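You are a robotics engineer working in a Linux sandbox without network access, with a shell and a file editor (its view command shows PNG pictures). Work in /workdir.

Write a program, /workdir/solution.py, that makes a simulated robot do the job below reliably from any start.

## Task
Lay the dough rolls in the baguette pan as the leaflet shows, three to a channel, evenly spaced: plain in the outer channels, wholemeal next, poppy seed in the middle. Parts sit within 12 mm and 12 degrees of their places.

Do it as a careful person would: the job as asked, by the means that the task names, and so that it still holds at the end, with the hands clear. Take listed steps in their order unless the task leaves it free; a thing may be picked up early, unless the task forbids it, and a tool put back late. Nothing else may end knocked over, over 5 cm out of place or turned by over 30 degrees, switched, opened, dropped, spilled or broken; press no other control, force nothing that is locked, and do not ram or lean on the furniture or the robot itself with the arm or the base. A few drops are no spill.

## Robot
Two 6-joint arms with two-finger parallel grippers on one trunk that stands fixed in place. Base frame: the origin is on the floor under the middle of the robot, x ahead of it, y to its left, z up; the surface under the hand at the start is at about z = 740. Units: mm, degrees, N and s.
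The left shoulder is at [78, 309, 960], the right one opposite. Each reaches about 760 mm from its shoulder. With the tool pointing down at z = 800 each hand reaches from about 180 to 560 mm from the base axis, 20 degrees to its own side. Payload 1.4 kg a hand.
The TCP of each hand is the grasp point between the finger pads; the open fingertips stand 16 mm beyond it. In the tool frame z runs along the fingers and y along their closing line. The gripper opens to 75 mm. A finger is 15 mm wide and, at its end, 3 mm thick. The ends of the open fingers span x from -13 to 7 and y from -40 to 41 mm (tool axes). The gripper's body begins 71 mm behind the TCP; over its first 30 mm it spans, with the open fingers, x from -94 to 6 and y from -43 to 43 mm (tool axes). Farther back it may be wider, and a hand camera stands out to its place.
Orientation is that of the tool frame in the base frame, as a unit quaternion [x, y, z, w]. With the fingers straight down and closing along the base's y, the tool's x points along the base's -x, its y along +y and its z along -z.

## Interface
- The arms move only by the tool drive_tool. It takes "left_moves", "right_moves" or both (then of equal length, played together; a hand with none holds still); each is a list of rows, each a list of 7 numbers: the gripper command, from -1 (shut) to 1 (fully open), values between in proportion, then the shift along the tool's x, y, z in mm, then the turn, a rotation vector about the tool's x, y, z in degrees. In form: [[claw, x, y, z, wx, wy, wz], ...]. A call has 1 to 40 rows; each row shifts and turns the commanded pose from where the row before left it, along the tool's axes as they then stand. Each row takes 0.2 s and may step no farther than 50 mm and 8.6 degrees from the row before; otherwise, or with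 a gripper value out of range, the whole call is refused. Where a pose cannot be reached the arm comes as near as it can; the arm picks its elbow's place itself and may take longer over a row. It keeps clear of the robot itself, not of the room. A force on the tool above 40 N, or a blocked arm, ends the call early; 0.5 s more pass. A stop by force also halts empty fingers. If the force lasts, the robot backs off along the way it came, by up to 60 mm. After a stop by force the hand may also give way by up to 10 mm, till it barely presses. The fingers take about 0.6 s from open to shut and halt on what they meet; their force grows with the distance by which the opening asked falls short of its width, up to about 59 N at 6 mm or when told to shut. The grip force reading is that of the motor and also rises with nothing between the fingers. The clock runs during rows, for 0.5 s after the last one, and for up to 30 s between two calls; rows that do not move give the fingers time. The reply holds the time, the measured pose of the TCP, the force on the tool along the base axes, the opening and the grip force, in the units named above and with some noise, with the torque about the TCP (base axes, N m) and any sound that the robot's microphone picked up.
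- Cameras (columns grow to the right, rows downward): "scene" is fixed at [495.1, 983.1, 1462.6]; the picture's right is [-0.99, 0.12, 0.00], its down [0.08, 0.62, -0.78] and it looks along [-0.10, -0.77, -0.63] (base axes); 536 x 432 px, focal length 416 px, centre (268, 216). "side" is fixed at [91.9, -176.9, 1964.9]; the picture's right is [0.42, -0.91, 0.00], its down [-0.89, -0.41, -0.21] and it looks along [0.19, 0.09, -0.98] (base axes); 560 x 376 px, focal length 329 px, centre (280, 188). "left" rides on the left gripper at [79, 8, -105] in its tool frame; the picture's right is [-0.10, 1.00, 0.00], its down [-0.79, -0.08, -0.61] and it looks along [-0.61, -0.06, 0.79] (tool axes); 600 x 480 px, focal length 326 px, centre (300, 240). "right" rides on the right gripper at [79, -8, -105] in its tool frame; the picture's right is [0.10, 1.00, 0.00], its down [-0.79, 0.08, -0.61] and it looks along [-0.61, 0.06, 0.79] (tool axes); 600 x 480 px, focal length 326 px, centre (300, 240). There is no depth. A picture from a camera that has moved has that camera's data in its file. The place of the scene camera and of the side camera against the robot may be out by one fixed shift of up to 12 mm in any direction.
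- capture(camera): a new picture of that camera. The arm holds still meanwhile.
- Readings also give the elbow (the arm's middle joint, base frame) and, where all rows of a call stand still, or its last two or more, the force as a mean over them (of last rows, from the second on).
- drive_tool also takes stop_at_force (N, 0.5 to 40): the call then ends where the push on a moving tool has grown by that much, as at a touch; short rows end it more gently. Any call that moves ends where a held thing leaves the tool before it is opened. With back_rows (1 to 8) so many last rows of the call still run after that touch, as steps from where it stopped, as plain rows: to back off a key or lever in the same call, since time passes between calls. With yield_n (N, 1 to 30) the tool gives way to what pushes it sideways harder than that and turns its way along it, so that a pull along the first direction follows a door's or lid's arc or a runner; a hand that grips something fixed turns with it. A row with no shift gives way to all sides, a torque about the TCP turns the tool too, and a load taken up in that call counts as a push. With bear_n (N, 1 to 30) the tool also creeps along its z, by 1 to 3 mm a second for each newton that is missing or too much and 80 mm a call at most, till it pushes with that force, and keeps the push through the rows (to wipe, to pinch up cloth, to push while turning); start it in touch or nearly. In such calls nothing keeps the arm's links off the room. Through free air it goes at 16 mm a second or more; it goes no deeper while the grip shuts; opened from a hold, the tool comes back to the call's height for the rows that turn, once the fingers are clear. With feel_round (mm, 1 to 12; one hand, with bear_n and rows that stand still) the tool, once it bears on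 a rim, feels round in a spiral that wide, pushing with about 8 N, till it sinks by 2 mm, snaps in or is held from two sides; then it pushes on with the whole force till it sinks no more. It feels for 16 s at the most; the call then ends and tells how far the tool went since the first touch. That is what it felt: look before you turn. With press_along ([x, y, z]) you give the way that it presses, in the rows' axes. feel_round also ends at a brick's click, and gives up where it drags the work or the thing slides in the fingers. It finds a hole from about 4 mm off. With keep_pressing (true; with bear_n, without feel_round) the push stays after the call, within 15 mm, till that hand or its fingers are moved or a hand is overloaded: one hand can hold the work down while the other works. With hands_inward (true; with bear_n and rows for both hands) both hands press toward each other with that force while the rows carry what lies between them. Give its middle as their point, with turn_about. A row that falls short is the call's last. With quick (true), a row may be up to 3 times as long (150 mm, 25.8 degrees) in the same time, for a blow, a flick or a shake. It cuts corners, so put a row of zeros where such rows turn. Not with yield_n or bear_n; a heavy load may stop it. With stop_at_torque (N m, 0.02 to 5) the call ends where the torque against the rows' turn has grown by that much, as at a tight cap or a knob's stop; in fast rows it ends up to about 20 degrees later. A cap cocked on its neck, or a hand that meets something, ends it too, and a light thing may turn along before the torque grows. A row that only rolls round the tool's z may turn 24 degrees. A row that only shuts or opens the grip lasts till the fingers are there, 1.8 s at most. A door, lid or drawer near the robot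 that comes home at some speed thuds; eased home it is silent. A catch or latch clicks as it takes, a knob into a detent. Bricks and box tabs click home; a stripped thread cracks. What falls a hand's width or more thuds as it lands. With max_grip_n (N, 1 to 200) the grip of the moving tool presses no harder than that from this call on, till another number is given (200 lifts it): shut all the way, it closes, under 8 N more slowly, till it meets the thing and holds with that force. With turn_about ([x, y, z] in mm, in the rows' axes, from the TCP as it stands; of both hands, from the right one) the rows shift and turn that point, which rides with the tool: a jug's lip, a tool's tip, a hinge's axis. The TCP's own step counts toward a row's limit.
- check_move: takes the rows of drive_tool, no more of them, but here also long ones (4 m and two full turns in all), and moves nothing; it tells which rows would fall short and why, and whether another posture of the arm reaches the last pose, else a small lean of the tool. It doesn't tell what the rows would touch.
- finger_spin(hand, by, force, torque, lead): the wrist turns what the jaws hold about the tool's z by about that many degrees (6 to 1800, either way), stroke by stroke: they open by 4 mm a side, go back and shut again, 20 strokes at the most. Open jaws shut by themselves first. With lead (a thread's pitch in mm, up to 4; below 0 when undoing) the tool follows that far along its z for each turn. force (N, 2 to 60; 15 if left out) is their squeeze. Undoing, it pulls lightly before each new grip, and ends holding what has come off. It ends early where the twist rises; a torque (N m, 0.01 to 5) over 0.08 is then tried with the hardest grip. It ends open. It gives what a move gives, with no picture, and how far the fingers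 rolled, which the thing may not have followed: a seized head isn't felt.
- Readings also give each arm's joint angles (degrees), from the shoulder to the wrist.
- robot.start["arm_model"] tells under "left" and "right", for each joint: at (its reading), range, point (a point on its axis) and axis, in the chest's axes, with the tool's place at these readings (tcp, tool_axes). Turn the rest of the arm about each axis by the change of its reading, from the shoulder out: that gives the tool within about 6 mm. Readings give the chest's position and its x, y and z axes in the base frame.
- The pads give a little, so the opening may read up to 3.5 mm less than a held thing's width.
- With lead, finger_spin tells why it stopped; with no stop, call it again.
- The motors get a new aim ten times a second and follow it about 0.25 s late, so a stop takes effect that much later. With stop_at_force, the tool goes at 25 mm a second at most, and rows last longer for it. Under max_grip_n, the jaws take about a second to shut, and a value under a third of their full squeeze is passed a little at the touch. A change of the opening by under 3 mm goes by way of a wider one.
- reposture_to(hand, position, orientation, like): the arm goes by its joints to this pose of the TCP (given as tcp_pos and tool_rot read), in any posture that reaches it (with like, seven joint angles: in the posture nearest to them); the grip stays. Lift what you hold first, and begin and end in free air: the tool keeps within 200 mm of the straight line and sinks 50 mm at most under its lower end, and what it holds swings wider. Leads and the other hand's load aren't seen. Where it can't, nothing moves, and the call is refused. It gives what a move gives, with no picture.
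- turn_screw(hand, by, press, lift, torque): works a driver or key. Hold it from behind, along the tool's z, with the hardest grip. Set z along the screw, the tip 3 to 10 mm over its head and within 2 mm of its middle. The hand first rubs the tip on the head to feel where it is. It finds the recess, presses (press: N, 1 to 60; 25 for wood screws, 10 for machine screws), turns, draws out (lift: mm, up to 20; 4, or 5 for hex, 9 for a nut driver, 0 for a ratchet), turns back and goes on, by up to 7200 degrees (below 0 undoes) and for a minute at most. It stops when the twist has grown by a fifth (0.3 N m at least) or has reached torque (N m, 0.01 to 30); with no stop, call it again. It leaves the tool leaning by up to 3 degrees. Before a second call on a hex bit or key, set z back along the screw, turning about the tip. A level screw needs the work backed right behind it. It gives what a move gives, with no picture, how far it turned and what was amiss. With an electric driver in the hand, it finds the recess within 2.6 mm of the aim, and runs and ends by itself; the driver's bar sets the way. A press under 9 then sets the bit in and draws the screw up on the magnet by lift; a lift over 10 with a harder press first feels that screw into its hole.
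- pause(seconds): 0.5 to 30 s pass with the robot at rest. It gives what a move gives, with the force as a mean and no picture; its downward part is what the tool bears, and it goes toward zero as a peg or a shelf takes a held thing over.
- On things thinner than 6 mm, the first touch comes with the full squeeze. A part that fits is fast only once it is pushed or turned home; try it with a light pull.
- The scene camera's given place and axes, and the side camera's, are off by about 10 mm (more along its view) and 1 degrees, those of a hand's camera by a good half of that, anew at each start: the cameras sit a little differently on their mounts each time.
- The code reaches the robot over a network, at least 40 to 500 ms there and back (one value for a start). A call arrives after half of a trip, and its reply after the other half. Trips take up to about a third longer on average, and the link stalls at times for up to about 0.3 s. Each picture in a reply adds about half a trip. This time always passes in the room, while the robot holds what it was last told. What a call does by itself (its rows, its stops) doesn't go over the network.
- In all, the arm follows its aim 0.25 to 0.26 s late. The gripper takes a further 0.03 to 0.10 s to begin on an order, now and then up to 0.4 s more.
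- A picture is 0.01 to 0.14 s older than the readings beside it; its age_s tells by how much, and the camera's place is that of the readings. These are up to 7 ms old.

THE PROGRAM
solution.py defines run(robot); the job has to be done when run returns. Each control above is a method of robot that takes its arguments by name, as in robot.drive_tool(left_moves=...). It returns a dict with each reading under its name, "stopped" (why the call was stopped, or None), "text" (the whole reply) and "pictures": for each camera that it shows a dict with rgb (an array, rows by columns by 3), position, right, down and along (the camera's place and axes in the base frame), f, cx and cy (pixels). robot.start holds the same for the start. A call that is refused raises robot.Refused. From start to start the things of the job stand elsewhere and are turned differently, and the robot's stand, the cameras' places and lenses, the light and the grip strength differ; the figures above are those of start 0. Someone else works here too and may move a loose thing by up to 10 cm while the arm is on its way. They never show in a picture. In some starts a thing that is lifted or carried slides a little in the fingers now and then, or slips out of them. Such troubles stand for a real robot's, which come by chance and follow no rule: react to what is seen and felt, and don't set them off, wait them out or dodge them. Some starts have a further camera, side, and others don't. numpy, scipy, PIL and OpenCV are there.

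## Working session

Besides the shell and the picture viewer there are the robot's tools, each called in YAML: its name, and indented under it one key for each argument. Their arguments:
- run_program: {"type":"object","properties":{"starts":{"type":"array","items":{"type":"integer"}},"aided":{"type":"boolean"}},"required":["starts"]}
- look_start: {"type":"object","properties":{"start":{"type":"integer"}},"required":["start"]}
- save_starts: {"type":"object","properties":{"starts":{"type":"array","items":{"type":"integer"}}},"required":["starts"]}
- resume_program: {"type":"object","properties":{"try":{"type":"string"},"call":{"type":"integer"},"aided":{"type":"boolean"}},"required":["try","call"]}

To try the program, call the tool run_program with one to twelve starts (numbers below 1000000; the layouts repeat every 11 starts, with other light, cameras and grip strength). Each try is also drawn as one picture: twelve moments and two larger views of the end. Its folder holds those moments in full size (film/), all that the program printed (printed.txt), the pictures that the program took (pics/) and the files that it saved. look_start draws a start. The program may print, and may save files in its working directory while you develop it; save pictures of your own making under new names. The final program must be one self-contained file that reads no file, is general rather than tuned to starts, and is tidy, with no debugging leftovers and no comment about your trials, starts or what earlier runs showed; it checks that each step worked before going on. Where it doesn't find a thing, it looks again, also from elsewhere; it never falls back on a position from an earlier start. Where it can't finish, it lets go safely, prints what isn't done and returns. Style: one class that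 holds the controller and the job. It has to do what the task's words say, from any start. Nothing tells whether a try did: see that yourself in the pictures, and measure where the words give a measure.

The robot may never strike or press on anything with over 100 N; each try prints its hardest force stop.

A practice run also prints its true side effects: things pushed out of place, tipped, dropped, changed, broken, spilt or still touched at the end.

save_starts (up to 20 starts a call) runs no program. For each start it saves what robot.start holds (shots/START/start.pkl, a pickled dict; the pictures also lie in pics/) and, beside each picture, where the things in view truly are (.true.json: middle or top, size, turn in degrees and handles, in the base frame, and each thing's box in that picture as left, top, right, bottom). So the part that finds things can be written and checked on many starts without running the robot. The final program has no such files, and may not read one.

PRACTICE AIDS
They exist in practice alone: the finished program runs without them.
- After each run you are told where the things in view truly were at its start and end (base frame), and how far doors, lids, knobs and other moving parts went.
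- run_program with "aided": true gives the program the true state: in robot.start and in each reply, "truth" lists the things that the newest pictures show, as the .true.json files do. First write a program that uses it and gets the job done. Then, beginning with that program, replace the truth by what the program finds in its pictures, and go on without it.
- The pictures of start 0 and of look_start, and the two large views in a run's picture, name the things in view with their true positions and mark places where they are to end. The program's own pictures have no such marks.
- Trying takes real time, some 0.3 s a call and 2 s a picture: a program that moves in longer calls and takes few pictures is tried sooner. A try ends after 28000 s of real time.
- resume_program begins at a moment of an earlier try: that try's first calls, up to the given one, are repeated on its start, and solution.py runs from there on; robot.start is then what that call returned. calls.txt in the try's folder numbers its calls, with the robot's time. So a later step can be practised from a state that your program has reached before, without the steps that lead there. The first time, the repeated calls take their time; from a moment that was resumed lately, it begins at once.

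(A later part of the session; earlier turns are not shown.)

```bash
cd /workdir && cat src/find.py src/plan.py src/c1.py
```

```text
# ---- Finding things anew.

def blur(image, sigma):
    return cv2.GaussianBlur(image, (0, 0), sigma)


def in_sight(view, points):
    """The pixels of points in the room, and which of them the hand does not hide."""
    seen = carry(np.linalg.inv(view.eye), points.reshape(-1, 3)).reshape(points.shape)
    pixels = project(view, seen)
    return pixels, (sample(view.hand_mask, pixels, outside=1) == 0) & (seen[..., Z] > 30)


def find_pan(views):
    """Where the grey pan on the warm-coloured table best matches a map of the views; None if nowhere."""
    step = 5.0
    xs, ys = np.arange(-100, 1000, step), np.arange(-800, 800, step)
    points = grid(xs, ys, [TABLE + 20]).reshape(len(xs), len(ys), 3)
    total, count = 0.0, 1e-3
    for view in views:
        pixels, visible = in_sight(view, points)
        visible &= np.linalg.norm(points - view.eye[:3, 3], axis=-1) < 600
        warmth = warmth_of(sample(blur(view.rgb, 2), pixels))
        total, count = total + visible * np.clip((warmth - 0.1) / 0.06, -1, 1), count + visible
    warm = (total / count).astype(np.float32)
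    cells = grid(span(400, 161), span(400, 161), [0])
    best = []
    for yaw in np.arange(-24, 25, 3) * DEG:
        x, y, _ = carry(spin(Z, -yaw), cells).T
        on_pan = (np.abs(x) < PAN_HALF[X]) & (np.abs(y) < PAN_HALF[Y])
        around = (np.abs(x - 40) < PAN_HALF[X] + 40) & (np.abs(y) > LEAFLET_HALF) & (np.abs(y) < PAN_HALF[Y] + 60)
        pattern = np.where(on_pan, np.where(np.abs(y) > LEAFLET_HALF, -1.0, -0.2), around)
        match = cv2.filter2D(warm, -1, pattern.reshape(161, 161).astype(np.float32), borderType=cv2.BORDER_CONSTANT)
        i, j = np.unravel_index(match.argmax(), match.shape)
        best.append((match[i, j] / np.abs(pattern).sum(), xs[i], ys[j], yaw))
    merit, x, y, yaw = max(best)
    return shift(x, y, TABLE) @ spin(Z, yaw) if merit > 0.35 else None


def edge_field(view):
    """For each pixel, the direction of the edge there as a doubled angle, as long as that edge is distinct."""
    light = np.log(view.rgb.mean(-1) + 20)
    speckle = np.sqrt(blur((light - blur(light, 2)) ** 2, 2))
    logs = np.log(blur(cv2.medianBlur(view.rgb, 5), 1) + 20)
    layers = np.dstack([logs.mean(-1), 2.5 * (logs[..., 0] - logs[..., 2]), logs @ np.float32([4, -8, 4]), 2 * speckle])
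    down, right = np.gradient(layers, axis=(0, 1))
    field = np.dstack([(down ** 2 - right ** 2).sum(-1), -2 * (right * down).sum(-1)])
    return blur(field, 1.5) / (blur((right ** 2 + down ** 2).sum(-1), 1.5)[..., None] + 0.025 ** 2)


def roll_guesses(view):
    """Poses at which a roll's outline would run along edges of the picture, best first."""
    places = grid(np.arange(120, 900, 6), np.arange(-750, 750, 6), [TABLE + 21])
    rays = places - view.eye[:3, 3]
    ranges = np.linalg.norm(rays, axis=1)
    places = places[in_sight(view, places[:, None])[1][:, 0] & (ranges < 480) & (-rays[:, Z] > 0.5 * ranges)]
    if not len(places):
        return np.zeros((0, 4, 4))
    field, middles = edge_field(view), carry(np.linalg.inv(view.eye), places).astype(np.float32)
    along = np.array([-80, -75, -66, -54, -38, -14, 14, 38, 54, 66, 75, 80])
    rim = np.c_[np.r_[along, along[-2::-1]], 17.3 * np.r_[girth(along), -girth(along[-2::-1])]].astype(np.float32)
    guesses = []
    for yaw in np.arange(0, 180, 6) * DEG:
        axis = (np.array([np.cos(yaw), np.sin(yaw), 0]) @ view.eye[:3, :3]).astype(np.float32)
        across = np.cross(axis, middles)
        across /= np.linalg.norm(across, axis=1, keepdims=True)
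        corners = project(view, middles[:, None] + rim[:, :1] * axis + rim[:, 1:] * across[:, None])
        pixels, (right, down) = (corners[:, 1:] + corners[:, :-1]) / 2, np.moveaxis(np.diff(corners, axis=1), -1, 0)
        visible = sample(view.hand_mask, pixels, outside=1) == 0
        edges = sample(field, pixels)
        fit = (edges[..., 0] * (right ** 2 - down ** 2) + edges[..., 1] * 2 * right * down) / (right ** 2 + down ** 2)
        merit = (fit * visible).sum(1) / (visible.sum(1) + 3) * (visible.mean(1) > 0.7)
        guesses.append(np.c_[merit, places, np.full(len(places), yaw)][merit > 0.25])
    guesses = np.concatenate(guesses)
    _, x, y, z, yaw = guesses[np.argsort(-guesses[:, 0])].T
    return shift(x, y, z) @ spin(Z, yaw)


def kind_seen(view, pose):
    """The kind of roll that the picture's colours show at a pose; None if it is too hidden or fits none."""
    pixels, visible = in_sight(view, carry(pose, grid(span(52, 53), span(6, 7), [0])).reshape(53, 7, 3))
    rings = sample(view.rgb, pixels)[visible.all(1)]
    if len(rings) < 15:
        return None
    light, colour = rings.mean(-1), np.median(rings, axis=(0, 1))
    speckle = np.median(np.abs(light[3:] - light[:-3])) / (light.mean() + 10)
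    brown = warmth_of(colour) + 0.7 * redness_of(colour)
    return "poppy" if speckle > 0.08 else "wholemeal" if brown > 0.075 else "plain"


def roll_gap(pose, other):
    """About how much room there is between the rolls at two poses; negative where they overlap."""
    along = span(66, 12)
    spines = [carry(p, along[:, None] * [1, 0, 0]) for p in (pose, other)]
    reach = ROLL_WIDE * (girth(along)[:, None] + girth(along))
    return (np.linalg.norm(spines[0][..., :, None, :] - spines[1][..., None, :, :], axis=-1) - reach).min((-1, -2))


def without(things, others):
    return [thing for thing in things if not any(thing is other for other in others)]


def whole_outline(sight):
    """Whether a roll's outline was found all round, toward both its ends too."""
    along = sight.points[:, X]
    ends = [sight.found[along * side > 45] for side in (1, -1)]
    return sight.found.mean() > 0.72 and all(end.sum() >= max(3, 0.55 * len(end)) for end in ends)


def sight_quality(view, eyes, points, radius, steep=(0.4, 0.85)):
    """How good a sight, from 0 to 1, a camera like this view's has from these poses of a ball round each point."""
    seen = carry(np.linalg.inv(eyes), points).reshape(-1, len(points), 3)
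    ranges, above = (values.reshape(-1, len(points)) for values in (
        np.linalg.norm(seen, axis=-1), eyes[..., None, Z, 3] - points[:, Z]))
    clear = (sample(view.free, project(view, seen)) * ranges / view.focal > radius) & (seen[..., Z] > 60)
    quality = clear * ramp(ranges, 500, 300) * ramp(above / ranges, *steep)
    return quality.reshape(eyes.shape[:-2] + (len(points),))


def tilt_evidence(view, sight, tilt):
    """The log-likelihood of each of TILTS, from how wide a roll looks and where its flat side shows."""
    own = sight.effects[:, 6 * sight.thing.block:][:, :5]
    normals = own[:, :3] @ pose_from([0, 0, 0, *tilt])[:3, :3]
    rings = roll_skin(sight.points[:, X])[..., 1:]
    turned = np.einsum("ni,tij->tnj", normals[:, 1:], spin(X, np.r_[tilt[2], TILTS] - tilt[2])[:, 1:3, 1:3])
    reach = np.einsum("tnj,nkj->tnk", turned, rings).max(-1)
    spread = max(2.5, 2.0 * np.linalg.norm(normals, axis=1).mean())
    scores = edge_scores(view, sight.thing.kind, sight.pixels, sight.normals, int(2 * spread) + 4)
    misses, strengths = nearest_edges(scores, spread)
    noise = TILT_NOISE[sight.thing.kind]
    slack = np.c_[own * spreads(1.2, [0.5, 1.0, 0])[:5], np.full(len(own), 0.5 * noise)] / noise
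    misses, trust = (misses - reach[1:] + reach[0]) / noise, np.clip(strengths - 0.3, 0, 1) * 0.4
    left = misses / 4
    for _ in range(5):
        weighted = slack * (trust / (1 + left ** 2 / 2))[..., None]
        errors = np.linalg.solve(np.eye(6) + slack.T @ weighted, np.einsum("tni,tn->ti", weighted, misses)[..., None])
        left = misses - errors[..., 0] @ slack.T
    evidence = -(trust * np.log1p(left ** 2 / 2)).sum(1) - (errors ** 2).sum((1, 2)) / 2
    return np.logaddexp(evidence - evidence.max(), -6.0)


def tilt_prior(middle, spread, doubt):
    """A log-belief over TILTS: near the given tilt but for some doubt."""
    near = np.exp(-0.5 * (wrapped(TILTS - middle) / spread) ** 2)
    return np.log((1 - doubt) * near / near.sum() + doubt * ANY_TILT / ANY_TILT.sum())


def wrapped(angle, period=2 * np.pi):
    return (angle + period / 2) % period - period / 2


TILTS = np.arange(-180, 180, 4) * DEG
# How likely a roll is to stay lying at a tilt: small ones right themselves, and it rolls off its round back.
ANY_TILT = np.interp(np.abs(TILTS) / DEG, [12, 28, 148, 164], [0.1, 1, 1, 0.03])
# Where a roll may lie, in the pan's frame.
SPOTS = grid(np.arange(-190, 400, 30), span(555, 38), [20])
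SPOTS = SPOTS[(SPOTS[:, X] < LEAFLET_FOOT) | (np.abs(SPOTS[:, Y]) > LEAFLET_HALF)]
TILT_NOISE = {"plain": 0.4, "wholemeal": 0.35, "poppy": 0.9}


# ---- A height map of what stands on the table.

MAP_CORNER, MAP_STEP, MAP_SHAPE = np.array([60.0, -800.0]), 1.5, (620, 1066)


def height_at(heights, points):
    cells = np.clip(np.round((points[..., :2] - MAP_CORNER) / MAP_STEP).astype(int), 0, np.array(MAP_SHAPE) - 1)
    return heights[cells[..., X], cells[..., Y]]


def stamp(heights, pose, half, profile):
    """Raises the map to profile(x, y), given in the frame of a thing at this pose, within its half sizes."""
    corners = (carry(pose, grid(span(half[X], 2), span(half[Y], 2), [0]))[:, :2] - MAP_CORNER) / MAP_STEP
    low, high = (np.clip(ends.astype(int), 0, MAP_SHAPE) for ends in (corners.min(0), corners.max(0) + 2))
    patch = heights[low[X]:high[X], low[Y]:high[Y]]
    cells = grid(np.arange(low[X], high[X]), np.arange(low[Y], high[Y])) * MAP_STEP + MAP_CORNER
    x, y = np.linalg.solve(pose[:2, :2], (cells - pose[:2, 3]).T)
    tops = np.where((np.abs(x) < half[X]) & (np.abs(y) < half[Y]), pose[Z, 3] + pose[Z, X] * x + profile(x, y), 0)
    np.maximum(patch, tops.reshape(patch.shape), out=patch)


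def roll_top(x, y):
    square = (ROLL_WIDE * girth(x)) ** 2 - y ** 2
    return np.where(square > 0, np.sqrt(np.abs(square)), -np.inf)


def resting(heights, x, y, yaw):
    """The height and pitch at which a roll comes to lie at a place, and whether the ground there is even."""
    along, slopes = span(76, 39), span(0.3, 61)
    ground = height_at(heights, carry(shift(x, y) @ spin(Z, yaw), grid(along, [-6, 0, 6], [0]))).reshape(-1, 3)
    floor = (ground - [1, 0, 1]).max(1) + np.minimum(ROLL_HIGH * girth(along), ROLL_FLAT)
    middles = (floor - slopes[:, None] * along).max(1)
    best = (middles + np.abs(slopes)).argmin()
    return middles[best], -np.arctan(slopes[best]), np.ptp(ground[5:-5]) < 2


# ---- Shapes and costs for planning.

HOVER, DEPTH, GRIP_FORCE, OPENING = 75.0, 7.0, 12.0, 9.0
HANDY_REACH, NEAREST_CHANNEL, MOST_SLIDE = 640.0, 205.0, 36.0
UPRIGHT_GAP, TIP_POINTS = 31.8, 24
PARK = np.array([55, -10, 95, 80, 0, 0]) * DEG
# Where a hand first looks from: swing, reach and height of the wrist's line, outward tilt, tool roll, finger gap.
STATIONS = [(20, 330, 1020, 8, 100, 75), (5, 310, 1030, 8, 0, 8), (-22, 400, 1000, 12, -105, 75),
            (0, 370, 1020, 12, -85, 40), (25, 400, 1000, 12, -60, 75), (15, 500, 980, 15, 10, 8)]


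def station(hand, swing, reach, height, tilt, roll):
    side = SIDES[hand]
    return (shift(SHOULDER[X], side * SHOULDER[Y], height) @ spin(Z, side * swing * DEG) @ shift(reach)
            @ spin(Y, np.pi - tilt * DEG) @ spin(Z, side * roll * DEG) @ shift(TOOL[X]))


def postures(rng, count=24000):
    """Random postures with the hand camera above the table."""
    joints = rng.uniform([-65, -30, 25, 110, -45, -105], [65, 85, 140, 200, 45, 105], (count, 6)) * DEG
    joints[:, 3] -= joints[:, 1] + joints[:, 2]
    height = forward("left", joints)[:, Z, 3]
    return joints[(joint_margin(joints) > 4 * DEG) & (height > 795) & (height < 1050)]


def gripper_points(gap):
    """Points all over the hand, from the fingertips back: x, y, z and the room that each one needs."""
    points = []
    for z in (16, 12, 8, 3, -2, -8, -14, -20, -28, -36, -44, -52):
        front, back, thick = (np.interp(-z, -FINGER[:, 0], column) for column in FINGER.T[1:])
        for share in np.linspace(0, 1, 3 if z > -20 else 5):
            outer = thick + share * min(0, 2 - thick / 2)
            points += [[front + share * (back - front), side * (gap / 2 + out), z]
                       for side in (1, -1) for out in ([outer, 0] if z > 10 else [outer])]
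    wrist = carry(spin(Z, np.arange(8) * np.pi / 4), grid([42], [0], [-140, -200, -260])).reshape(-1, 3) - [TOOL[X], 0, 0]
    points = np.r_[points, gripper_body(gap), wrist, grid([66, 92], span(20, 3), [-120, -91])]
    return np.c_[points, np.interp(-points[:, Z], [-16, -8, 10, 57], [0, 0.5, 2.5, 4])]


def fingertips(gaps):
    """The points of the fingers' ends for each of these gaps."""
    shut, apart = (gripper_points(gap)[:TIP_POINTS, :3] for gap in (0, 1))
    return shut + gaps[:, None, None] * (apart - shut)


def off_platform(points):
    return np.maximum(PLATFORM[0] - points, points - PLATFORM[1]).max(-1)


def guard_room(hand, joints, points):
    """How much nearer to its own body the robot would let the hand come, at these readings."""
    return off_platform(carry(forward(hand, joints), points[points[:, 3] >= 0, :3])).min(-1) - GUARD_MARGIN


def room_above(heights, poses, points):
    """How much room the points, at each pose, have beyond what they need."""
    places = carry(poses, points[:, :3])
    return np.minimum(places[..., Z] - height_at(heights, places) - points[:, 3], off_platform(places) - 3).min(-1)


def slant_cost(poses):
    """The cost of a tool that leans across the roll or is pitched along it."""
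    lean, pitch = (np.arcsin(np.clip(poses[..., Z, axis], -1, 1)) / DEG for axis in (Y, X))
    return np.where(poses[..., Z, Z] < -0.45, (lean / 16) ** 2 + (pitch / 22) ** 2, np.inf)


def strain_cost(joints):
    margin = joint_margin(joints) / DEG
    return np.where(margin > 2.0, 6 / np.maximum(margin, 1), np.inf)


def chances(belief):
    weights = np.exp(belief - belief.max())
    return weights / weights.sum()


def chance_near(belief, tilt, within):
    return chances(belief)[np.abs(wrapped(TILTS - tilt)) <= within].sum()


def righting_cost(belief, turns):
    """How much work a roll will still be after it is laid down turned by these angles about its axis."""
    tilts = np.abs(wrapped(np.add.outer(turns, TILTS))) / DEG
    return (12 * ramp(tilts, 6, 24) + tilts / 4) @ chances(belief)


def settled(belief, turn):
    """The belief about a roll's tilt after it has been turned by an angle and let go."""
    tilts = wrapped(TILTS + turn)
    rights_itself = chances(belief) * (1 - ramp(np.abs(tilts), 12 * DEG, 30 * DEG))
    spread = np.exp(-0.5 * (wrapped(TILTS[:, None] - tilts) / (18 * DEG)) ** 2) * np.maximum(ANY_TILT, 0.2)[:, None]
    upright = np.exp(tilt_prior(0, 3 * DEG, 0.02))
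    after = rights_itself.sum() * upright + (spread / spread.sum(0)) @ (chances(belief) - rights_itself)
    # The flat side is easily taken for one on the opposite side, so a roll that has been turned gets a second look.
    return np.log(after + 0.2 * (abs(wrapped(turn)) > 22 * DEG) * np.roll(after, len(TILTS) // 2) + 2e-5)


def telling_sides(belief):
    """How much a roll's likely tilts differ in outline when it is seen from each of TILTS, counted from above."""
    angles = TILTS[:, None] - TILTS
    reach = (np.stack([np.cos(angles), np.sin(angles)], -1) @ roll_skin(np.zeros(1))[0, :, 1:].T).max(-1)
    doubt = (reach - (reach @ chances(belief))[:, None]) ** 2 @ chances(belief)
    return np.sqrt(doubt + np.roll(doubt, len(TILTS) // 2))


def spreads(mm, degrees):
    return np.r_[np.broadcast_to(mm, 3), np.broadcast_to(degrees, 3) * DEG]


def joint_loads(joints):
    """The pull of gravity on each joint, about 1 with the arm stretched out level."""
    _, shoulder, elbow, wrist, yaw, roll = np.moveaxis(joints, -1, 0)
    hand = np.sin(shoulder + elbow + wrist) * np.cos(yaw)
    fore = 0.7 * np.sin(shoulder + elbow - 0.24) + 0.3 * hand
    return np.stack([0 * yaw, 0.5 * np.sin(shoulder) + 0.5 * fore, fore, hand, np.sin(yaw), 0 * roll], -1)


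def joint_play(joints):
    """How far friction holds each joint behind its aim."""
    return JOINT_PLAY + LOADED_PLAY * np.abs(joint_loads(joints))


def joint_errors(joints, errors):
    offset, flex, drift, _ = np.moveaxis(errors, -2, 0)
    return offset + flex * joint_loads(joints) + drift


# An arm's errors: its joints' offsets, their flex under load, what changes with posture, and the camera's mount.
ARM_SPREADS = [np.array([1.2, 1.5, 1.5, 2, 2, 2.5]) * DEG, np.array([0.01, 1.2, 0.7, 0.8, 0.5, 0.01]) * DEG,
               np.array([0.25, 0.25, 0.3, 0.4, 0.4, 0.5]) * DEG, spreads(5.0, 0.5)]
MOST_TRIES, MOST_LOOKS, MOST_SEARCHES, MOST_STEPS = 9, 5, 40, 200
EDGE_NOISE = {"pan": 2.0, "board": 2.5, "fingers": 4.0, "poppy": 1.8, "plain": 1.2, "wholemeal": 1.2}


class Baker:
    """Both arms' controller, and the job of filling the pan."""

    def __init__(self, robot):
        self.robot = robot
        self.reply = robot.start
        self.rng = np.random.default_rng(0)
        self.mean, self.cov, self.free_blocks = np.zeros((0, 6)), np.zeros((0, 0)), []
        self.pan, self.leaflet, self.boards, self.rolls = None, None, [], []
        self.lost, self.unseen, self.last_view = [], np.ones(len(SPOTS)), None
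        self.arms = {}
        for hand in SIDES:
            joints = read_joints(hand, robot.start)
            self.arms[hand] = SimpleNamespace(
                aim=joints, gap=75.0, held=None, seen_at=joints,
                mount=np.linalg.inv(read_pose(hand, robot.start)) @ view_of(robot.start["pictures"][hand]).eye,
                blocks=[self.new_block(np.zeros(6), spread) for spread in ARM_SPREADS])
            self.arms[hand].fingers = SimpleNamespace(kind="fingers", block=self.arms[hand].blocks[3])
            self.arms[hand].open_view = self.view_from(hand, robot.start["pictures"][hand])

    # ---- What is known: one joint Gaussian over the arms' errors and the poses of all things, six numbers a block.

    def new_block(self, values, spread):
        if not self.free_blocks:
            self.free_blocks.append(len(self.mean))
            self.mean, self.cov = np.pad(self.mean, ((0, 1), (0, 0))), np.pad(self.cov, (0, 6))
        block = self.free_blocks.pop()
        self.set_block(block, values, spread)
        return block

    def set_block(self, block, values, spread):
        index = np.arange(6) + 6 * block
        self.mean[block] = values
        self.cov[index], self.cov[:, index] = 0, 0
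        self.cov[index, index] = np.asarray(spread) ** 2

    def new_thing(self, kind, values, spread, **more):
        return SimpleNamespace(kind=kind, pieces=pieces_of(kind), block=self.new_block(values, spread), **more)

    def forget(self, thing):
        self.rolls = without(self.rolls, [thing])
        self.free_blocks.append(thing.block)

    def spread_of(self, thing):
        return np.sqrt(np.diag(self.cov)).reshape(-1, 6)[thing.block]

    def pose_of(self, thing):
        return pose_from(self.mean[thing.block])

    def level_pose(self, roll):
        return pose_from(self.mean[roll.block] * [1, 1, 1, 1, 1, 0])

    def constrain(self, thing, entries, values, spread, base=None):
        """Takes in that some entries of a thing's pose, less those of a base thing, have these values."""
        rows = np.eye(len(self.cov))[6 * thing.block + np.array(entries)]
        if base:
            rows -= np.eye(len(self.cov))[6 * base.block + np.array(entries)]
        gain = self.cov @ rows.T @ np.linalg.inv(rows @ self.cov @ rows.T + np.diag(np.square(spread)))
        self.mean = self.mean + (gain @ (values - rows @ self.mean.ravel())).reshape(-1, 6)
        self.cov = self.cov - gain @ rows @ self.cov

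    def tool(self, hand, joints=None):
        """Where the tool truly is, now or at other readings of the joints."""
        joints = read_joints(hand, self.reply) if joints is None else joints
        return forward(hand, joints + joint_errors(joints, self.mean[self.arms[hand].blocks]))

    def joints_for(self, hand, pose):
        """What the joints have to read for the tool to be truly at a pose."""
        joints, errors = inverse(hand, pose), self.mean[self.arms[hand].blocks]
        return joints - joint_errors(joints - joint_errors(joints, errors), errors)

    def drift(self, hand, joints):
        """Forgets the part of the joints' errors that changes from posture to posture."""
        arm = self.arms[hand]
        moved = np.abs(joints - arm.seen_at)
        keep = np.exp(-moved / (20 * DEG) - moved.max() / (90 * DEG) - 0.03)
        index = np.arange(6) + 6 * arm.blocks[2]
        self.mean[arm.blocks[2]] *= keep
        self.cov[index] *= keep[:, None]
        self.cov[:, index] *= keep
        self.cov[index, index] += ARM_SPREADS[2] ** 2 * (1 - keep ** 2)
        arm.seen_at = joints

    def heights(self, rolls=()):
        """The height map of the table with the pan, the leaflet behind it, the boards and these rolls."""
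        heights, pan = np.full(MAP_SHAPE, TABLE, np.float32), self.pose_of(self.pan)
        stamp(heights, pan, PAN_HALF, lambda x, y: pan_height(x))
        stamp(heights, self.leaflet @ shift(150), (150, LEAFLET_HALF),
              lambda x, y: np.minimum((x + 150) * LEAFLET_SLOPE, LEAFLET_TOP))
        for board in self.boards:
            stamp(heights, self.pose_of(board), BOARD_HALF, lambda x, y: BOARD_TOP)
        for roll in rolls:
            stamp(heights, self.level_pose(roll), (ROLL_HALF, ROLL_WIDE), roll_top)
        return heights
```

```bash
cd /workdir && cat src/c2.py src/c3.py
```

```text
    # ---- Measuring outlines in a hand camera's picture.

    def view_from(self, hand, picture):
        arm, view = self.arms[hand], view_of(picture)
        view.hand, view.joints, view.gap = hand, read_joints(hand, self.reply), self.reply[hand + "_finger_gap"]
        view.blocks, view.measured = list(arm.blocks), []
        view.fingers, view.finger_pieces = arm.fingers, finger_pieces(view.gap)
        view.hand_mask = np.zeros(view.rgb.shape[:2], np.uint8)
        cover(view, np.linalg.inv(arm.mount), [gripper_body(view.gap), *view.finger_pieces], view.hand_mask)
        grey = np.median(view.rgb[view.hand_mask > 0], axis=0) + 15
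        view.rgb *= np.clip(grey.mean() / grey, 0.88, 1.12)
        view.hand_mask = cv2.dilate(view.hand_mask, np.ones((15, 15)))
        view.free = cv2.distanceTransform(np.pad(1 - view.hand_mask, 1), cv2.DIST_L2, 3)[1:-1, 1:-1]
        self.last_view = view
        return view

    def things(self):
        return [thing for thing in (self.pan, *self.boards, *self.rolls) if thing]

    def lying(self, but=None):
        return without(self.rolls, [but] + [arm.held for arm in self.arms.values()])

    def sight(self, view, wanted):
        """For the things wanted, the visible stretches of their outlines and how they move with the estimate."""
        arm = self.arms[view.hand]
        nudges = np.r_[np.zeros((1, 24)), np.eye(24) * 1e-4].reshape(-1, 4, 6)
        errors = self.mean[view.blocks] + nudges
        from_tool = np.linalg.inv(arm.mount @ pose_from(errors[:, 3]))
        from_room = from_tool @ np.linalg.inv(forward(view.hand, view.joints + joint_errors(view.joints, errors)))
        view.eye = np.linalg.inv(from_room[0])
        hidden = np.zeros(view.rgb.shape[:2], np.uint8)
        cover(view, from_tool[0], [gripper_body(view.gap)], hidden)
        layers = {"fingers": 0, "platform": 2e3, "pan": 3e3, "board": 4e3}
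        platform = SimpleNamespace(kind="platform", block=0)

        def distance(thing):
            return layers.get(thing.kind, 1 if thing is arm.held else
                              np.linalg.norm(self.mean[thing.block, :3] - view.eye[:3, 3]))

        things = sorted([view.fingers, platform, *without(self.things(), wanted), *without(wanted, [view.fingers])],
                        key=distance)
        sights, last = [], max(map(distance, wanted))
        for thing in things:
            if distance(thing) > last or thing.kind in KINDS and distance(thing) > 650:
                continue
            if thing is platform:
                cover(view, from_room[0], [grid(PLATFORM[:, X], span(PLATFORM[1, Y]), PLATFORM[:, Z])], hidden)
                continue
            columns, poses = np.add.outer(6 * np.array(view.blocks), np.arange(6)).ravel(), from_tool
            pieces = view.finger_pieces if thing is view.fingers else thing.pieces
            if thing is not view.fingers:
                own = pose_from(self.mean[thing.block] + nudges[:7, 0])
                frames = from_tool if thing is arm.held else from_room
                poses = np.r_[frames @ own[0], frames[0] @ own[1:]]
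                columns = np.r_[columns, 6 * thing.block + np.arange(6)]
            if without([thing], wanted):
                cover(view, poses[0], pieces, hidden)
                continue
            points, pixels, normals, free = outline(view, poses[0], pieces, hidden, 2.0 + (thing.kind in layers))
            free &= np.linalg.norm(carry(poses[0], points), axis=1) < (700 if thing.kind in layers else 560)
            if thing.kind in KINDS and thing is not arm.held and self.pan:
                to_pan = np.linalg.inv(self.pose_of(self.pan))
                free &= ~behind_pan(carry(to_pan @ own[0], points), (to_pan @ view.eye)[:3, 3])
            if free.sum() < 4:
                continue
            across = (project(view, carry(poses, points[free])) * normals[free, 2]).sum(-1)
            effects = np.zeros((free.sum(), self.mean.size))
            effects[:, columns] = (across[1:] - across[0]).T / 1e-4
            sights.append(SimpleNamespace(thing=thing, points=points[free], pixels=pixels[free], normals=normals[free],
                                          effects=effects, share=free.mean(), range=np.linalg.norm(poses[0, :3, 3])))
        return sights

    def align(self, view, things, searches=()):
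        """Updates the estimate by the outlines of things, after a wide search for each group in `searches`."""
        prior, root = self.mean.copy(), np.linalg.cholesky(self.cov)
        error, known = np.zeros(len(root)), np.eye(len(root))
        for group in searches:
            sights = self.sight(view, group) if group else []
            if not sights:
                continue
            doubt = np.linalg.inv(np.linalg.cholesky(known)).T
            effects = np.concatenate([s.effects for s in sights]) @ root
            reach = int(np.clip(3.5 * np.sqrt(((effects @ doubt) ** 2).sum(1).mean()), 6, 70))
            scores = np.concatenate([edge_scores(view, s.thing.kind, s.pixels, s.normals, reach) for s in sights])
            error += doubt @ likeliest_shift(scores, effects @ doubt, self.rng)
            known += effects.T @ effects / len(effects) / 2.0 ** 2
            self.mean = prior + (root @ error).reshape(-1, 6)
        for spread in (4.0, 2.5, 2.0, 1.5) if searches else (2.5, 2.0, 1.5):
            sights = self.sight(view, things) if things else []
            if not sights:
                self.mean = prior
                return []
            for s in sights:
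                scores = edge_scores(view, s.thing.kind, s.pixels, s.normals, int(2 * spread) + 4)
                s.misses, s.strengths = nearest_edges(scores, spread)
            effects = np.concatenate([s.effects for s in sights]) @ root
            misses = np.concatenate([s.misses for s in sights])
            trust = np.concatenate([np.clip(s.strengths - 0.3, 0, 1) / EDGE_NOISE[s.thing.kind] ** 2 for s in sights])
            aims, left = misses + effects @ error, misses
            for _ in range(3):
                weights = trust / (1 + (left / (spread / 2)) ** 2) ** 2
                known = np.eye(len(root)) + effects.T @ (effects * weights[:, None])
                error = np.linalg.solve(known, effects.T @ (weights * aims))
                left = aims - effects @ error
            self.mean = prior + (root @ error).reshape(-1, 6)
        self.cov = root @ np.linalg.solve(known, root.T)
        self.cov = (self.cov + self.cov.T) / 2
        for s, part in zip(sights, np.split(left, np.cumsum([len(s.misses) for s in sights]))):
            s.misses = part
            s.found = (np.abs(part) < max(1.5, 300 / s.range)) & (s.strengths > 0.45)
        return sights

    def measure(self, view):
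        """Aligns all that a view has not been used for yet, and checks that the rolls are where they were."""
        things = without([view.fingers, *self.things()], view.measured)
        alone = [thing for thing in things if thing is view.fingers or thing is self.arms[view.hand].held]
        searches = [] if view.measured else [[thing] for thing in alone] + [without(things, alone)]
        sights = self.align(view, things, searches)
        view.measured += things
        for sight in sights:
            if not without([sight.thing], self.lying()) and len(sight.found) >= 18 and sight.range < 450:
                self.review(view, sight)
        return sights

    def fit_roll(self, view, roll):
        self.shift_onto_edges([view], roll, spreads([5, 5, 2.5], [4, 3.5, 0]), 20)
        return next(iter(self.align(view, [roll])), None)

    def review(self, view, sight):
        """Fits a roll anew if its outline was not found; doubts it if that fails, and drops it in a good view."""
        roll, found = sight.thing, sight.found.mean()
        if found < 0.75:
            mean, cov = self.mean.copy(), self.cov.copy()
            self.loosen(roll, spreads([8, 8, 3], [5, 4, 0]))
            anew = self.fit_roll(view, roll)
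            if anew and anew.share > 0.55 and anew.found.mean() > max(0.8, found + 0.2):
                found = anew.found.mean()
            else:
                self.mean, self.cov = mean, cov
        kind = kind_seen(view, self.pose_of(roll))
        roll.doubted = found < (0.4 if kind == "poppy" else 0.55) or kind not in (None, roll.kind)
        if roll.doubted and sight.share > 0.75 and sight.range < 330:
            self.lose(roll, self.mean[roll.block, :3].copy(), roll.belief is not None and self.ready(roll))

    def lose(self, roll, point, upright):
        """Drops a roll that is not where it was thought to be, to be looked for round a point."""
        roll.last_at, roll.was_upright = point, upright
        self.forget(roll)
        if self.pan and roll.belief is not None:
            self.lost.append(roll)
            distances = np.linalg.norm((self.spots() - point)[:, :2], axis=1)
            self.unseen = np.maximum(self.unseen, 0.1) + 5 * np.exp(-0.5 * (distances / 90) ** 2)

    def recognise(self, roll):
        """Takes a newly found roll for the nearest one of its kind that was lost."""
        def distance(old):
            return np.linalg.norm(old.last_at - self.mean[roll.block, :3]) if old.kind == roll.kind else np.inf

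        old = min(self.lost, key=distance, default=None)
        if old and distance(old) < 140:
            self.lost = without(self.lost, [old])
            roll.tries, roll.looks, roll.was_upright = old.tries, old.looks * (distance(old) < 25), old.was_upright

    def discover(self, view):
        """Adds the rolls that a view shows and that are not known yet."""
        guesses = roll_guesses(view)[:5000]
        for roll in self.lying():
            guesses = guesses[roll_gap(guesses, self.pose_of(roll)) > -20]
        for _ in range(12):
            if not len(guesses):
                break
            guess, kind = guesses[0], kind_seen(view, guesses[0])
            guesses = guesses[np.abs(guesses - guess)[:, :2].dot([60, 0, 0, 1]).max(1) > 9]
            if kind is None:
                continue
            roll = self.new_thing(kind, values_of(guess), spreads([50, 50, 6], [20, 5, 0.01]),
                                  tries=0, looks=0, belief=None, doubted=False, was_upright=False)
            state = self.mean.copy(), self.cov.copy()
            sight = self.fit_roll(view, roll)
            if sight and whole_outline(sight) and kind_seen(view, self.pose_of(roll)) == kind and all(
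                    roll_gap(self.pose_of(roll), self.pose_of(other)) > -20 for other in self.lying()):
                roll.doubted = sight.found.mean() < 0.85
                self.recognise(roll)
                self.rolls.append(roll)
                view.measured.append(roll)
                guesses = guesses[roll_gap(guesses, self.pose_of(roll)) > -20]
            else:
                self.mean, self.cov = state
                self.forget(roll)

    def in_pan(self, roll):
        return over_pan((np.linalg.inv(self.pose_of(self.pan)) @ self.pose_of(roll))[:3, 3])

    def rest_of(self, roll):
        return resting(self.heights(self.lying(but=roll)), *self.mean[roll.block, [X, Y, 3]])

    def judge_tilts(self, view, undisturbed=False):
        """Lets new rolls rest on what is under them, and weighs how each roll in a view is turned about its axis."""
        for roll in self.lying():
            if roll.belief is None:
                z, pitch, even = self.rest_of(roll)
                laid = even and (roll.was_upright or undisturbed and z > TABLE + ROLL_FLAT + 3)
                roll.belief = tilt_prior(0, 2 * DEG, 0.03 if laid else 0.6 if even else 0.9)
                self.constrain(roll, [Z, 4], [z + (not laid), pitch], [0.6, 0.6 * DEG] if laid else [3, 4 * DEG])
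        on_flat = [roll for roll in self.lying() if not self.in_pan(roll)]
        for s in self.sight(view, on_flat) if on_flat else []:
            if s.share > 0.5 and s.range < 400 and not s.thing.doubted:
                s.thing.belief = s.thing.belief + tilt_evidence(view, s, self.mean[s.thing.block, 3:])
                self.mean[s.thing.block, 5] = TILTS[s.thing.belief.argmax()]

    def shift_onto_edges(self, views, thing, spread, reach):
        """Moves one thing, by about this spread, to where its outline best fits these views.

        Returns how distinct the edges there are that fix its distance from the robot."""
        sights = [(view, s) for view in views for s in self.sight(view, [thing])]
        if not sights:
            return 0.0
        scores = np.concatenate([edge_scores(view, thing.kind, s.pixels, s.normals, reach) for view, s in sights])
        effects = np.concatenate([s.effects[:, 6 * thing.block:][:, :6] for _, s in sights])
        step = spread * likeliest_shift(scores, effects * spread, self.rng)
        self.mean[thing.block] += step
        nearness = np.exp(-0.5 * ((np.arange(-reach, reach + 1) - (effects @ step)[:, None]) / 3) ** 2)
        telling = effects[:, X] ** 2 / ((effects[:, :2] ** 2).sum(1) + 1e-9) + 1e-6
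        return np.average((scores * nearness).max(1), weights=telling)

    def find_outline(self, views, kind, start):
        """Finds the pan or a board near a pose, trying several distances from the robot."""
        thing, fits = self.new_thing(kind, values_of(start), spreads([50, 50, 0.1], [10, 0.01, 0.01])), []
        self.shift_onto_edges(views, thing, spreads([25, 25, 0], [3, 0, 0]), 70)
        rough = self.mean[thing.block].copy()
        for x in start[X, 3] - 10 + span(42, 7):
            self.mean[thing.block] = np.r_[x, rough[1:]]
            self.shift_onto_edges(views, thing, spreads([6, 6, 0], [0.8, 0, 0]), 18)
            fit = self.shift_onto_edges(views, thing, spreads([2.5, 2.5, 0], [0.3, 0, 0]), 10)
            fits.append((fit, self.mean[thing.block].copy()))
        self.mean[thing.block] = max(fits, key=lambda option: option[0])[1]
        return thing

    def map_table(self, views):
        """Builds the picture of the table anew from views of both hands; False if they do not agree on the pan."""
        for thing in self.things():
            self.forget(thing)
        self.pan, self.boards = None, []
        for view in views:
            view.blocks[2] = self.new_block(np.zeros(6), ARM_SPREADS[2])
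        pans = [self.map_side([view for view in views if view.hand == hand]) for hand in SIDES]
        agreed = all(pans) and np.abs(step_between(*map(self.pose_of, pans))).max() < 45
        if agreed:
            self.constrain(self.pan, [X, Y, 3], np.zeros(3), [0.3, 0.3, 0.03 * DEG], pans[0])
            self.leaflet = self.pose_of(self.pan) @ shift(LEAFLET_FOOT)
            self.forget(pans[0])
            for roll in self.rolls:
                roll.doubted |= self.in_pan(roll)
            for view in views:
                self.judge_tilts(view, undisturbed=True)
        else:
            self.pan = None
        self.free_blocks += [view.blocks[2] for view in views]
        return agreed

    def map_side(self, views):
        """Finds the rolls, the board and the pan in one hand's views; returns the pan, or None."""
        self.pan = None
        self.find_mount(views)
        for view in views:
            self.measure(view)
            self.discover(view)
        place = find_pan(views)
        if place is not None:
            self.pan = self.find_outline(views, "pan", place)
            beside = shift(*np.array(BOARD_BESIDE_PAN) * [1, SIDES[views[0].hand]])
            self.boards.append(self.find_outline(views, "board", self.pose_of(self.pan) @ beside))
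            self.leaflet = self.pose_of(self.pan) @ shift(LEAFLET_FOOT)
            for view in views:
                self.measure(view)
            self.start_over(views, [self.pan, self.boards[-1]])
        return self.pan

    def find_mount(self, views):
        """Finds how a hand's camera sits on its mount, from where the fingers show in all its views."""
        fingers = views[0].fingers
        self.mean[fingers.block] = 0
        for scale, reach in ((1.0, 40), (0.4, 14), (0.15, 6)):
            self.shift_onto_edges(views, fingers, ARM_SPREADS[3] * scale, reach)
        self.set_block(fingers.block, self.mean[fingers.block], spreads(1.3, 0.5))

    def start_over(self, views, things):
        """Aligns one hand's views once more, so that a wrong first match in one of them does not stay."""
        for view in views:
            view.measured = []
            for block, spread in zip(view.blocks[:3], ARM_SPREADS):
                self.set_block(block, self.mean[block] * (spread is not ARM_SPREADS[2]), spread)
        for thing in things:
            self.set_block(thing.block, self.mean[thing.block], spreads([12, 12, 0.1], [2, 0.01, 0.01]))
        for roll in self.rolls:
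            if self.nearer_hand(self.pose_of(roll)) == views[0].hand:
                x, y, _, yaw, _, _ = self.mean[roll.block]
                z, pitch, _ = resting(self.heights(), x, y, yaw)
                self.set_block(roll.block, [x, y, z, yaw, pitch, 0], spreads([10, 10, 3], [3, 4, 0.01]))
        for view in views:
            self.measure(view)

    # ---- Moving.

    def send(self, hand, rows):
        """Plays rows; False if they were cut short, and the aims are then set to what the robot holds."""
        for first in range(0, len(rows), 40):
            self.reply = self.robot.drive_tool(**{hand + "_moves": rows[first:first + 40]}, max_grip_n=GRIP_FORCE)
            if self.reply["stopped"]:
                for name, arm in self.arms.items():
                    arm.aim = read_joints(name, self.reply)
                return False
            if "out of reach" in self.reply["text"]:
                now = read_joints(hand, self.reply)
                self.arms[hand].aim = now + np.clip(self.arms[hand].aim - now, -joint_play(now), joint_play(now))
                return False
        return True

    def drive(self, hand, goals, stride=45.0, rest=2):
        """Moves through these readings of the joints, aiming each joint ahead by what its friction holds it back."""
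        arm, now = self.arms[hand], read_joints(hand, self.reply)
        path, lead = [arm.aim], arm.aim - now
        for goal in goals:
            way, play = goal - now, joint_play(goal)
            goes_on = (lead * np.sign(way) > 0.6 * play) & (np.abs(lead) < 1.5 * play) & (np.abs(way).max() < 15 * DEG)
            stays = (np.abs(way) < 0.06 * DEG) & (np.abs(lead) < 1.5 * play)
            lead = np.where(goes_on | stays, lead, play * np.sign(way) * (0.8 + 0.2 * ramp(np.abs(way), 0, DEG)))
            path.append(np.clip(goal + lead, JOINT_LOW, JOINT_HIGH))
            now = goal
        claw, arm.aim = arm.gap / 37.5 - 1, path[-1]
        return self.send(hand, rows_along(hand, path, claw, stride) + [[claw, 0, 0, 0, 0, 0, 0]] * rest)

    def set_gap(self, hand, gap):
        self.arms[hand].gap = gap
        self.send(hand, [[gap / 37.5 - 1, 0, 0, 0, 0, 0, 0]] * 2)
        return self.reply[hand + "_finger_gap"]

    def line(self, hand, pose, stride=20.0):
        """Moves the tool straight to a pose."""
        start = self.tool(hand)
        count = int(np.linalg.norm(pose[:3, 3] - start[:3, 3]) / 20) + 1
        goals = self.joints_for(hand, np.array([blend(start, pose, (i + 1) / count) for i in range(count)]))
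        return joint_margin(goals).min() > 0 and self.drive(hand, goals, stride)

    def miss(self, hand, pose):
        return np.linalg.norm(self.tool(hand)[:3, 3] - pose[:3, 3])

    def ease_to(self, hand, pose):
        """Comes down to a pose along the fingers, making up for the arm's lag; whether it got there."""
        if not (self.line(hand, pose @ shift(z=-9), 14) and self.line(hand, pose, 8)):
            return False
        for _ in range(2):
            if 2 < self.miss(hand, pose) < 10 and not self.line(hand, pose, 8):
                break
        return self.miss(hand, pose) < 7.5

    def back_off(self, hand):
        """Draws the hand back along its fingers, or straight up where that is out of reach."""
        tool = self.tool(hand)
        for pose in (tool @ shift(z=-HOVER), shift(z=HOVER) @ tool, tool @ shift(z=-HOVER / 2)):
            if joint_margin(self.joints_for(hand, pose)) > 0:
                return self.line(hand, pose)
        return False

    def obstacles(self, but=None):
        return cv2.dilate(self.heights(self.lying(but)), np.ones((3, 3)))

    def room(self, hand, joints, points, heights):
        """The room that the hand has at these readings, both truly and as the robot's own guard sees it."""
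        return np.minimum(room_above(heights, self.tool(hand, joints), points), guard_room(hand, joints, points))

    def hand_points(self, hand):
        arm = self.arms[hand]
        points = gripper_points(max(arm.gap, self.reply[hand + "_finger_gap"]))
        if arm.held:
            skin = carry(self.pose_of(arm.held), roll_skin(span(78, 9))[:, ::8].reshape(-1, 3))
            points = np.r_[points, np.c_[skin, np.full(len(skin), -0.1)]]
        return points

    def travel(self, hand, goal):
        """Goes to a posture by the lowest way that is clear of everything, with the other arm parked."""
        for other in without(SIDES, [hand]):
            self.park(other)
        return self.swing_to(hand, goal)

    def park(self, hand):
        goal = PARK * [SIDES[hand], 1, 1, 1, 1, 1]
        if np.abs(read_joints(hand, self.reply) - goal).max() > 8 * DEG:
            self.swing_to(hand, goal)

    def swing_to(self, hand, goal):
        now, stride = read_joints(hand, self.reply), 35 if self.arms[hand].held else 48
        if joint_margin(goal) < 0:
            return False
        if self.pan is None:
            return self.drive(hand, [goal], stride)
        heights = cv2.dilate(self.heights(self.lying()), np.ones((9, 9)))
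        points, best = self.hand_points(hand), (-np.inf, None)
        wanted = min(18, self.room(hand, np.array([now, goal]), points, heights).min() - 1)
        middle = inverse(hand, station(hand, 10, 330, 1010, 8, 0))
        ways = [[]] + [[end + share * (middle - end) * [0, 1, 1, 1, 1, 0] for end in (now, goal)]
                       for share in (0.2, 0.4, 0.7, 1.0)]
        for way in ways + [[middle], [ways[-1][0], middle, ways[-1][1]]]:
            path = [now, *way, goal]
            joints = np.concatenate([np.linspace(a, b, 14) for a, b in zip(path, path[1:])])
            room = self.room(hand, joints, points, heights).min()
            best = max(best, (room, path[1:]), key=lambda option: option[0])
            if room >= wanted:
                break
        return self.drive(hand, best[1], stride, rest=3)
```

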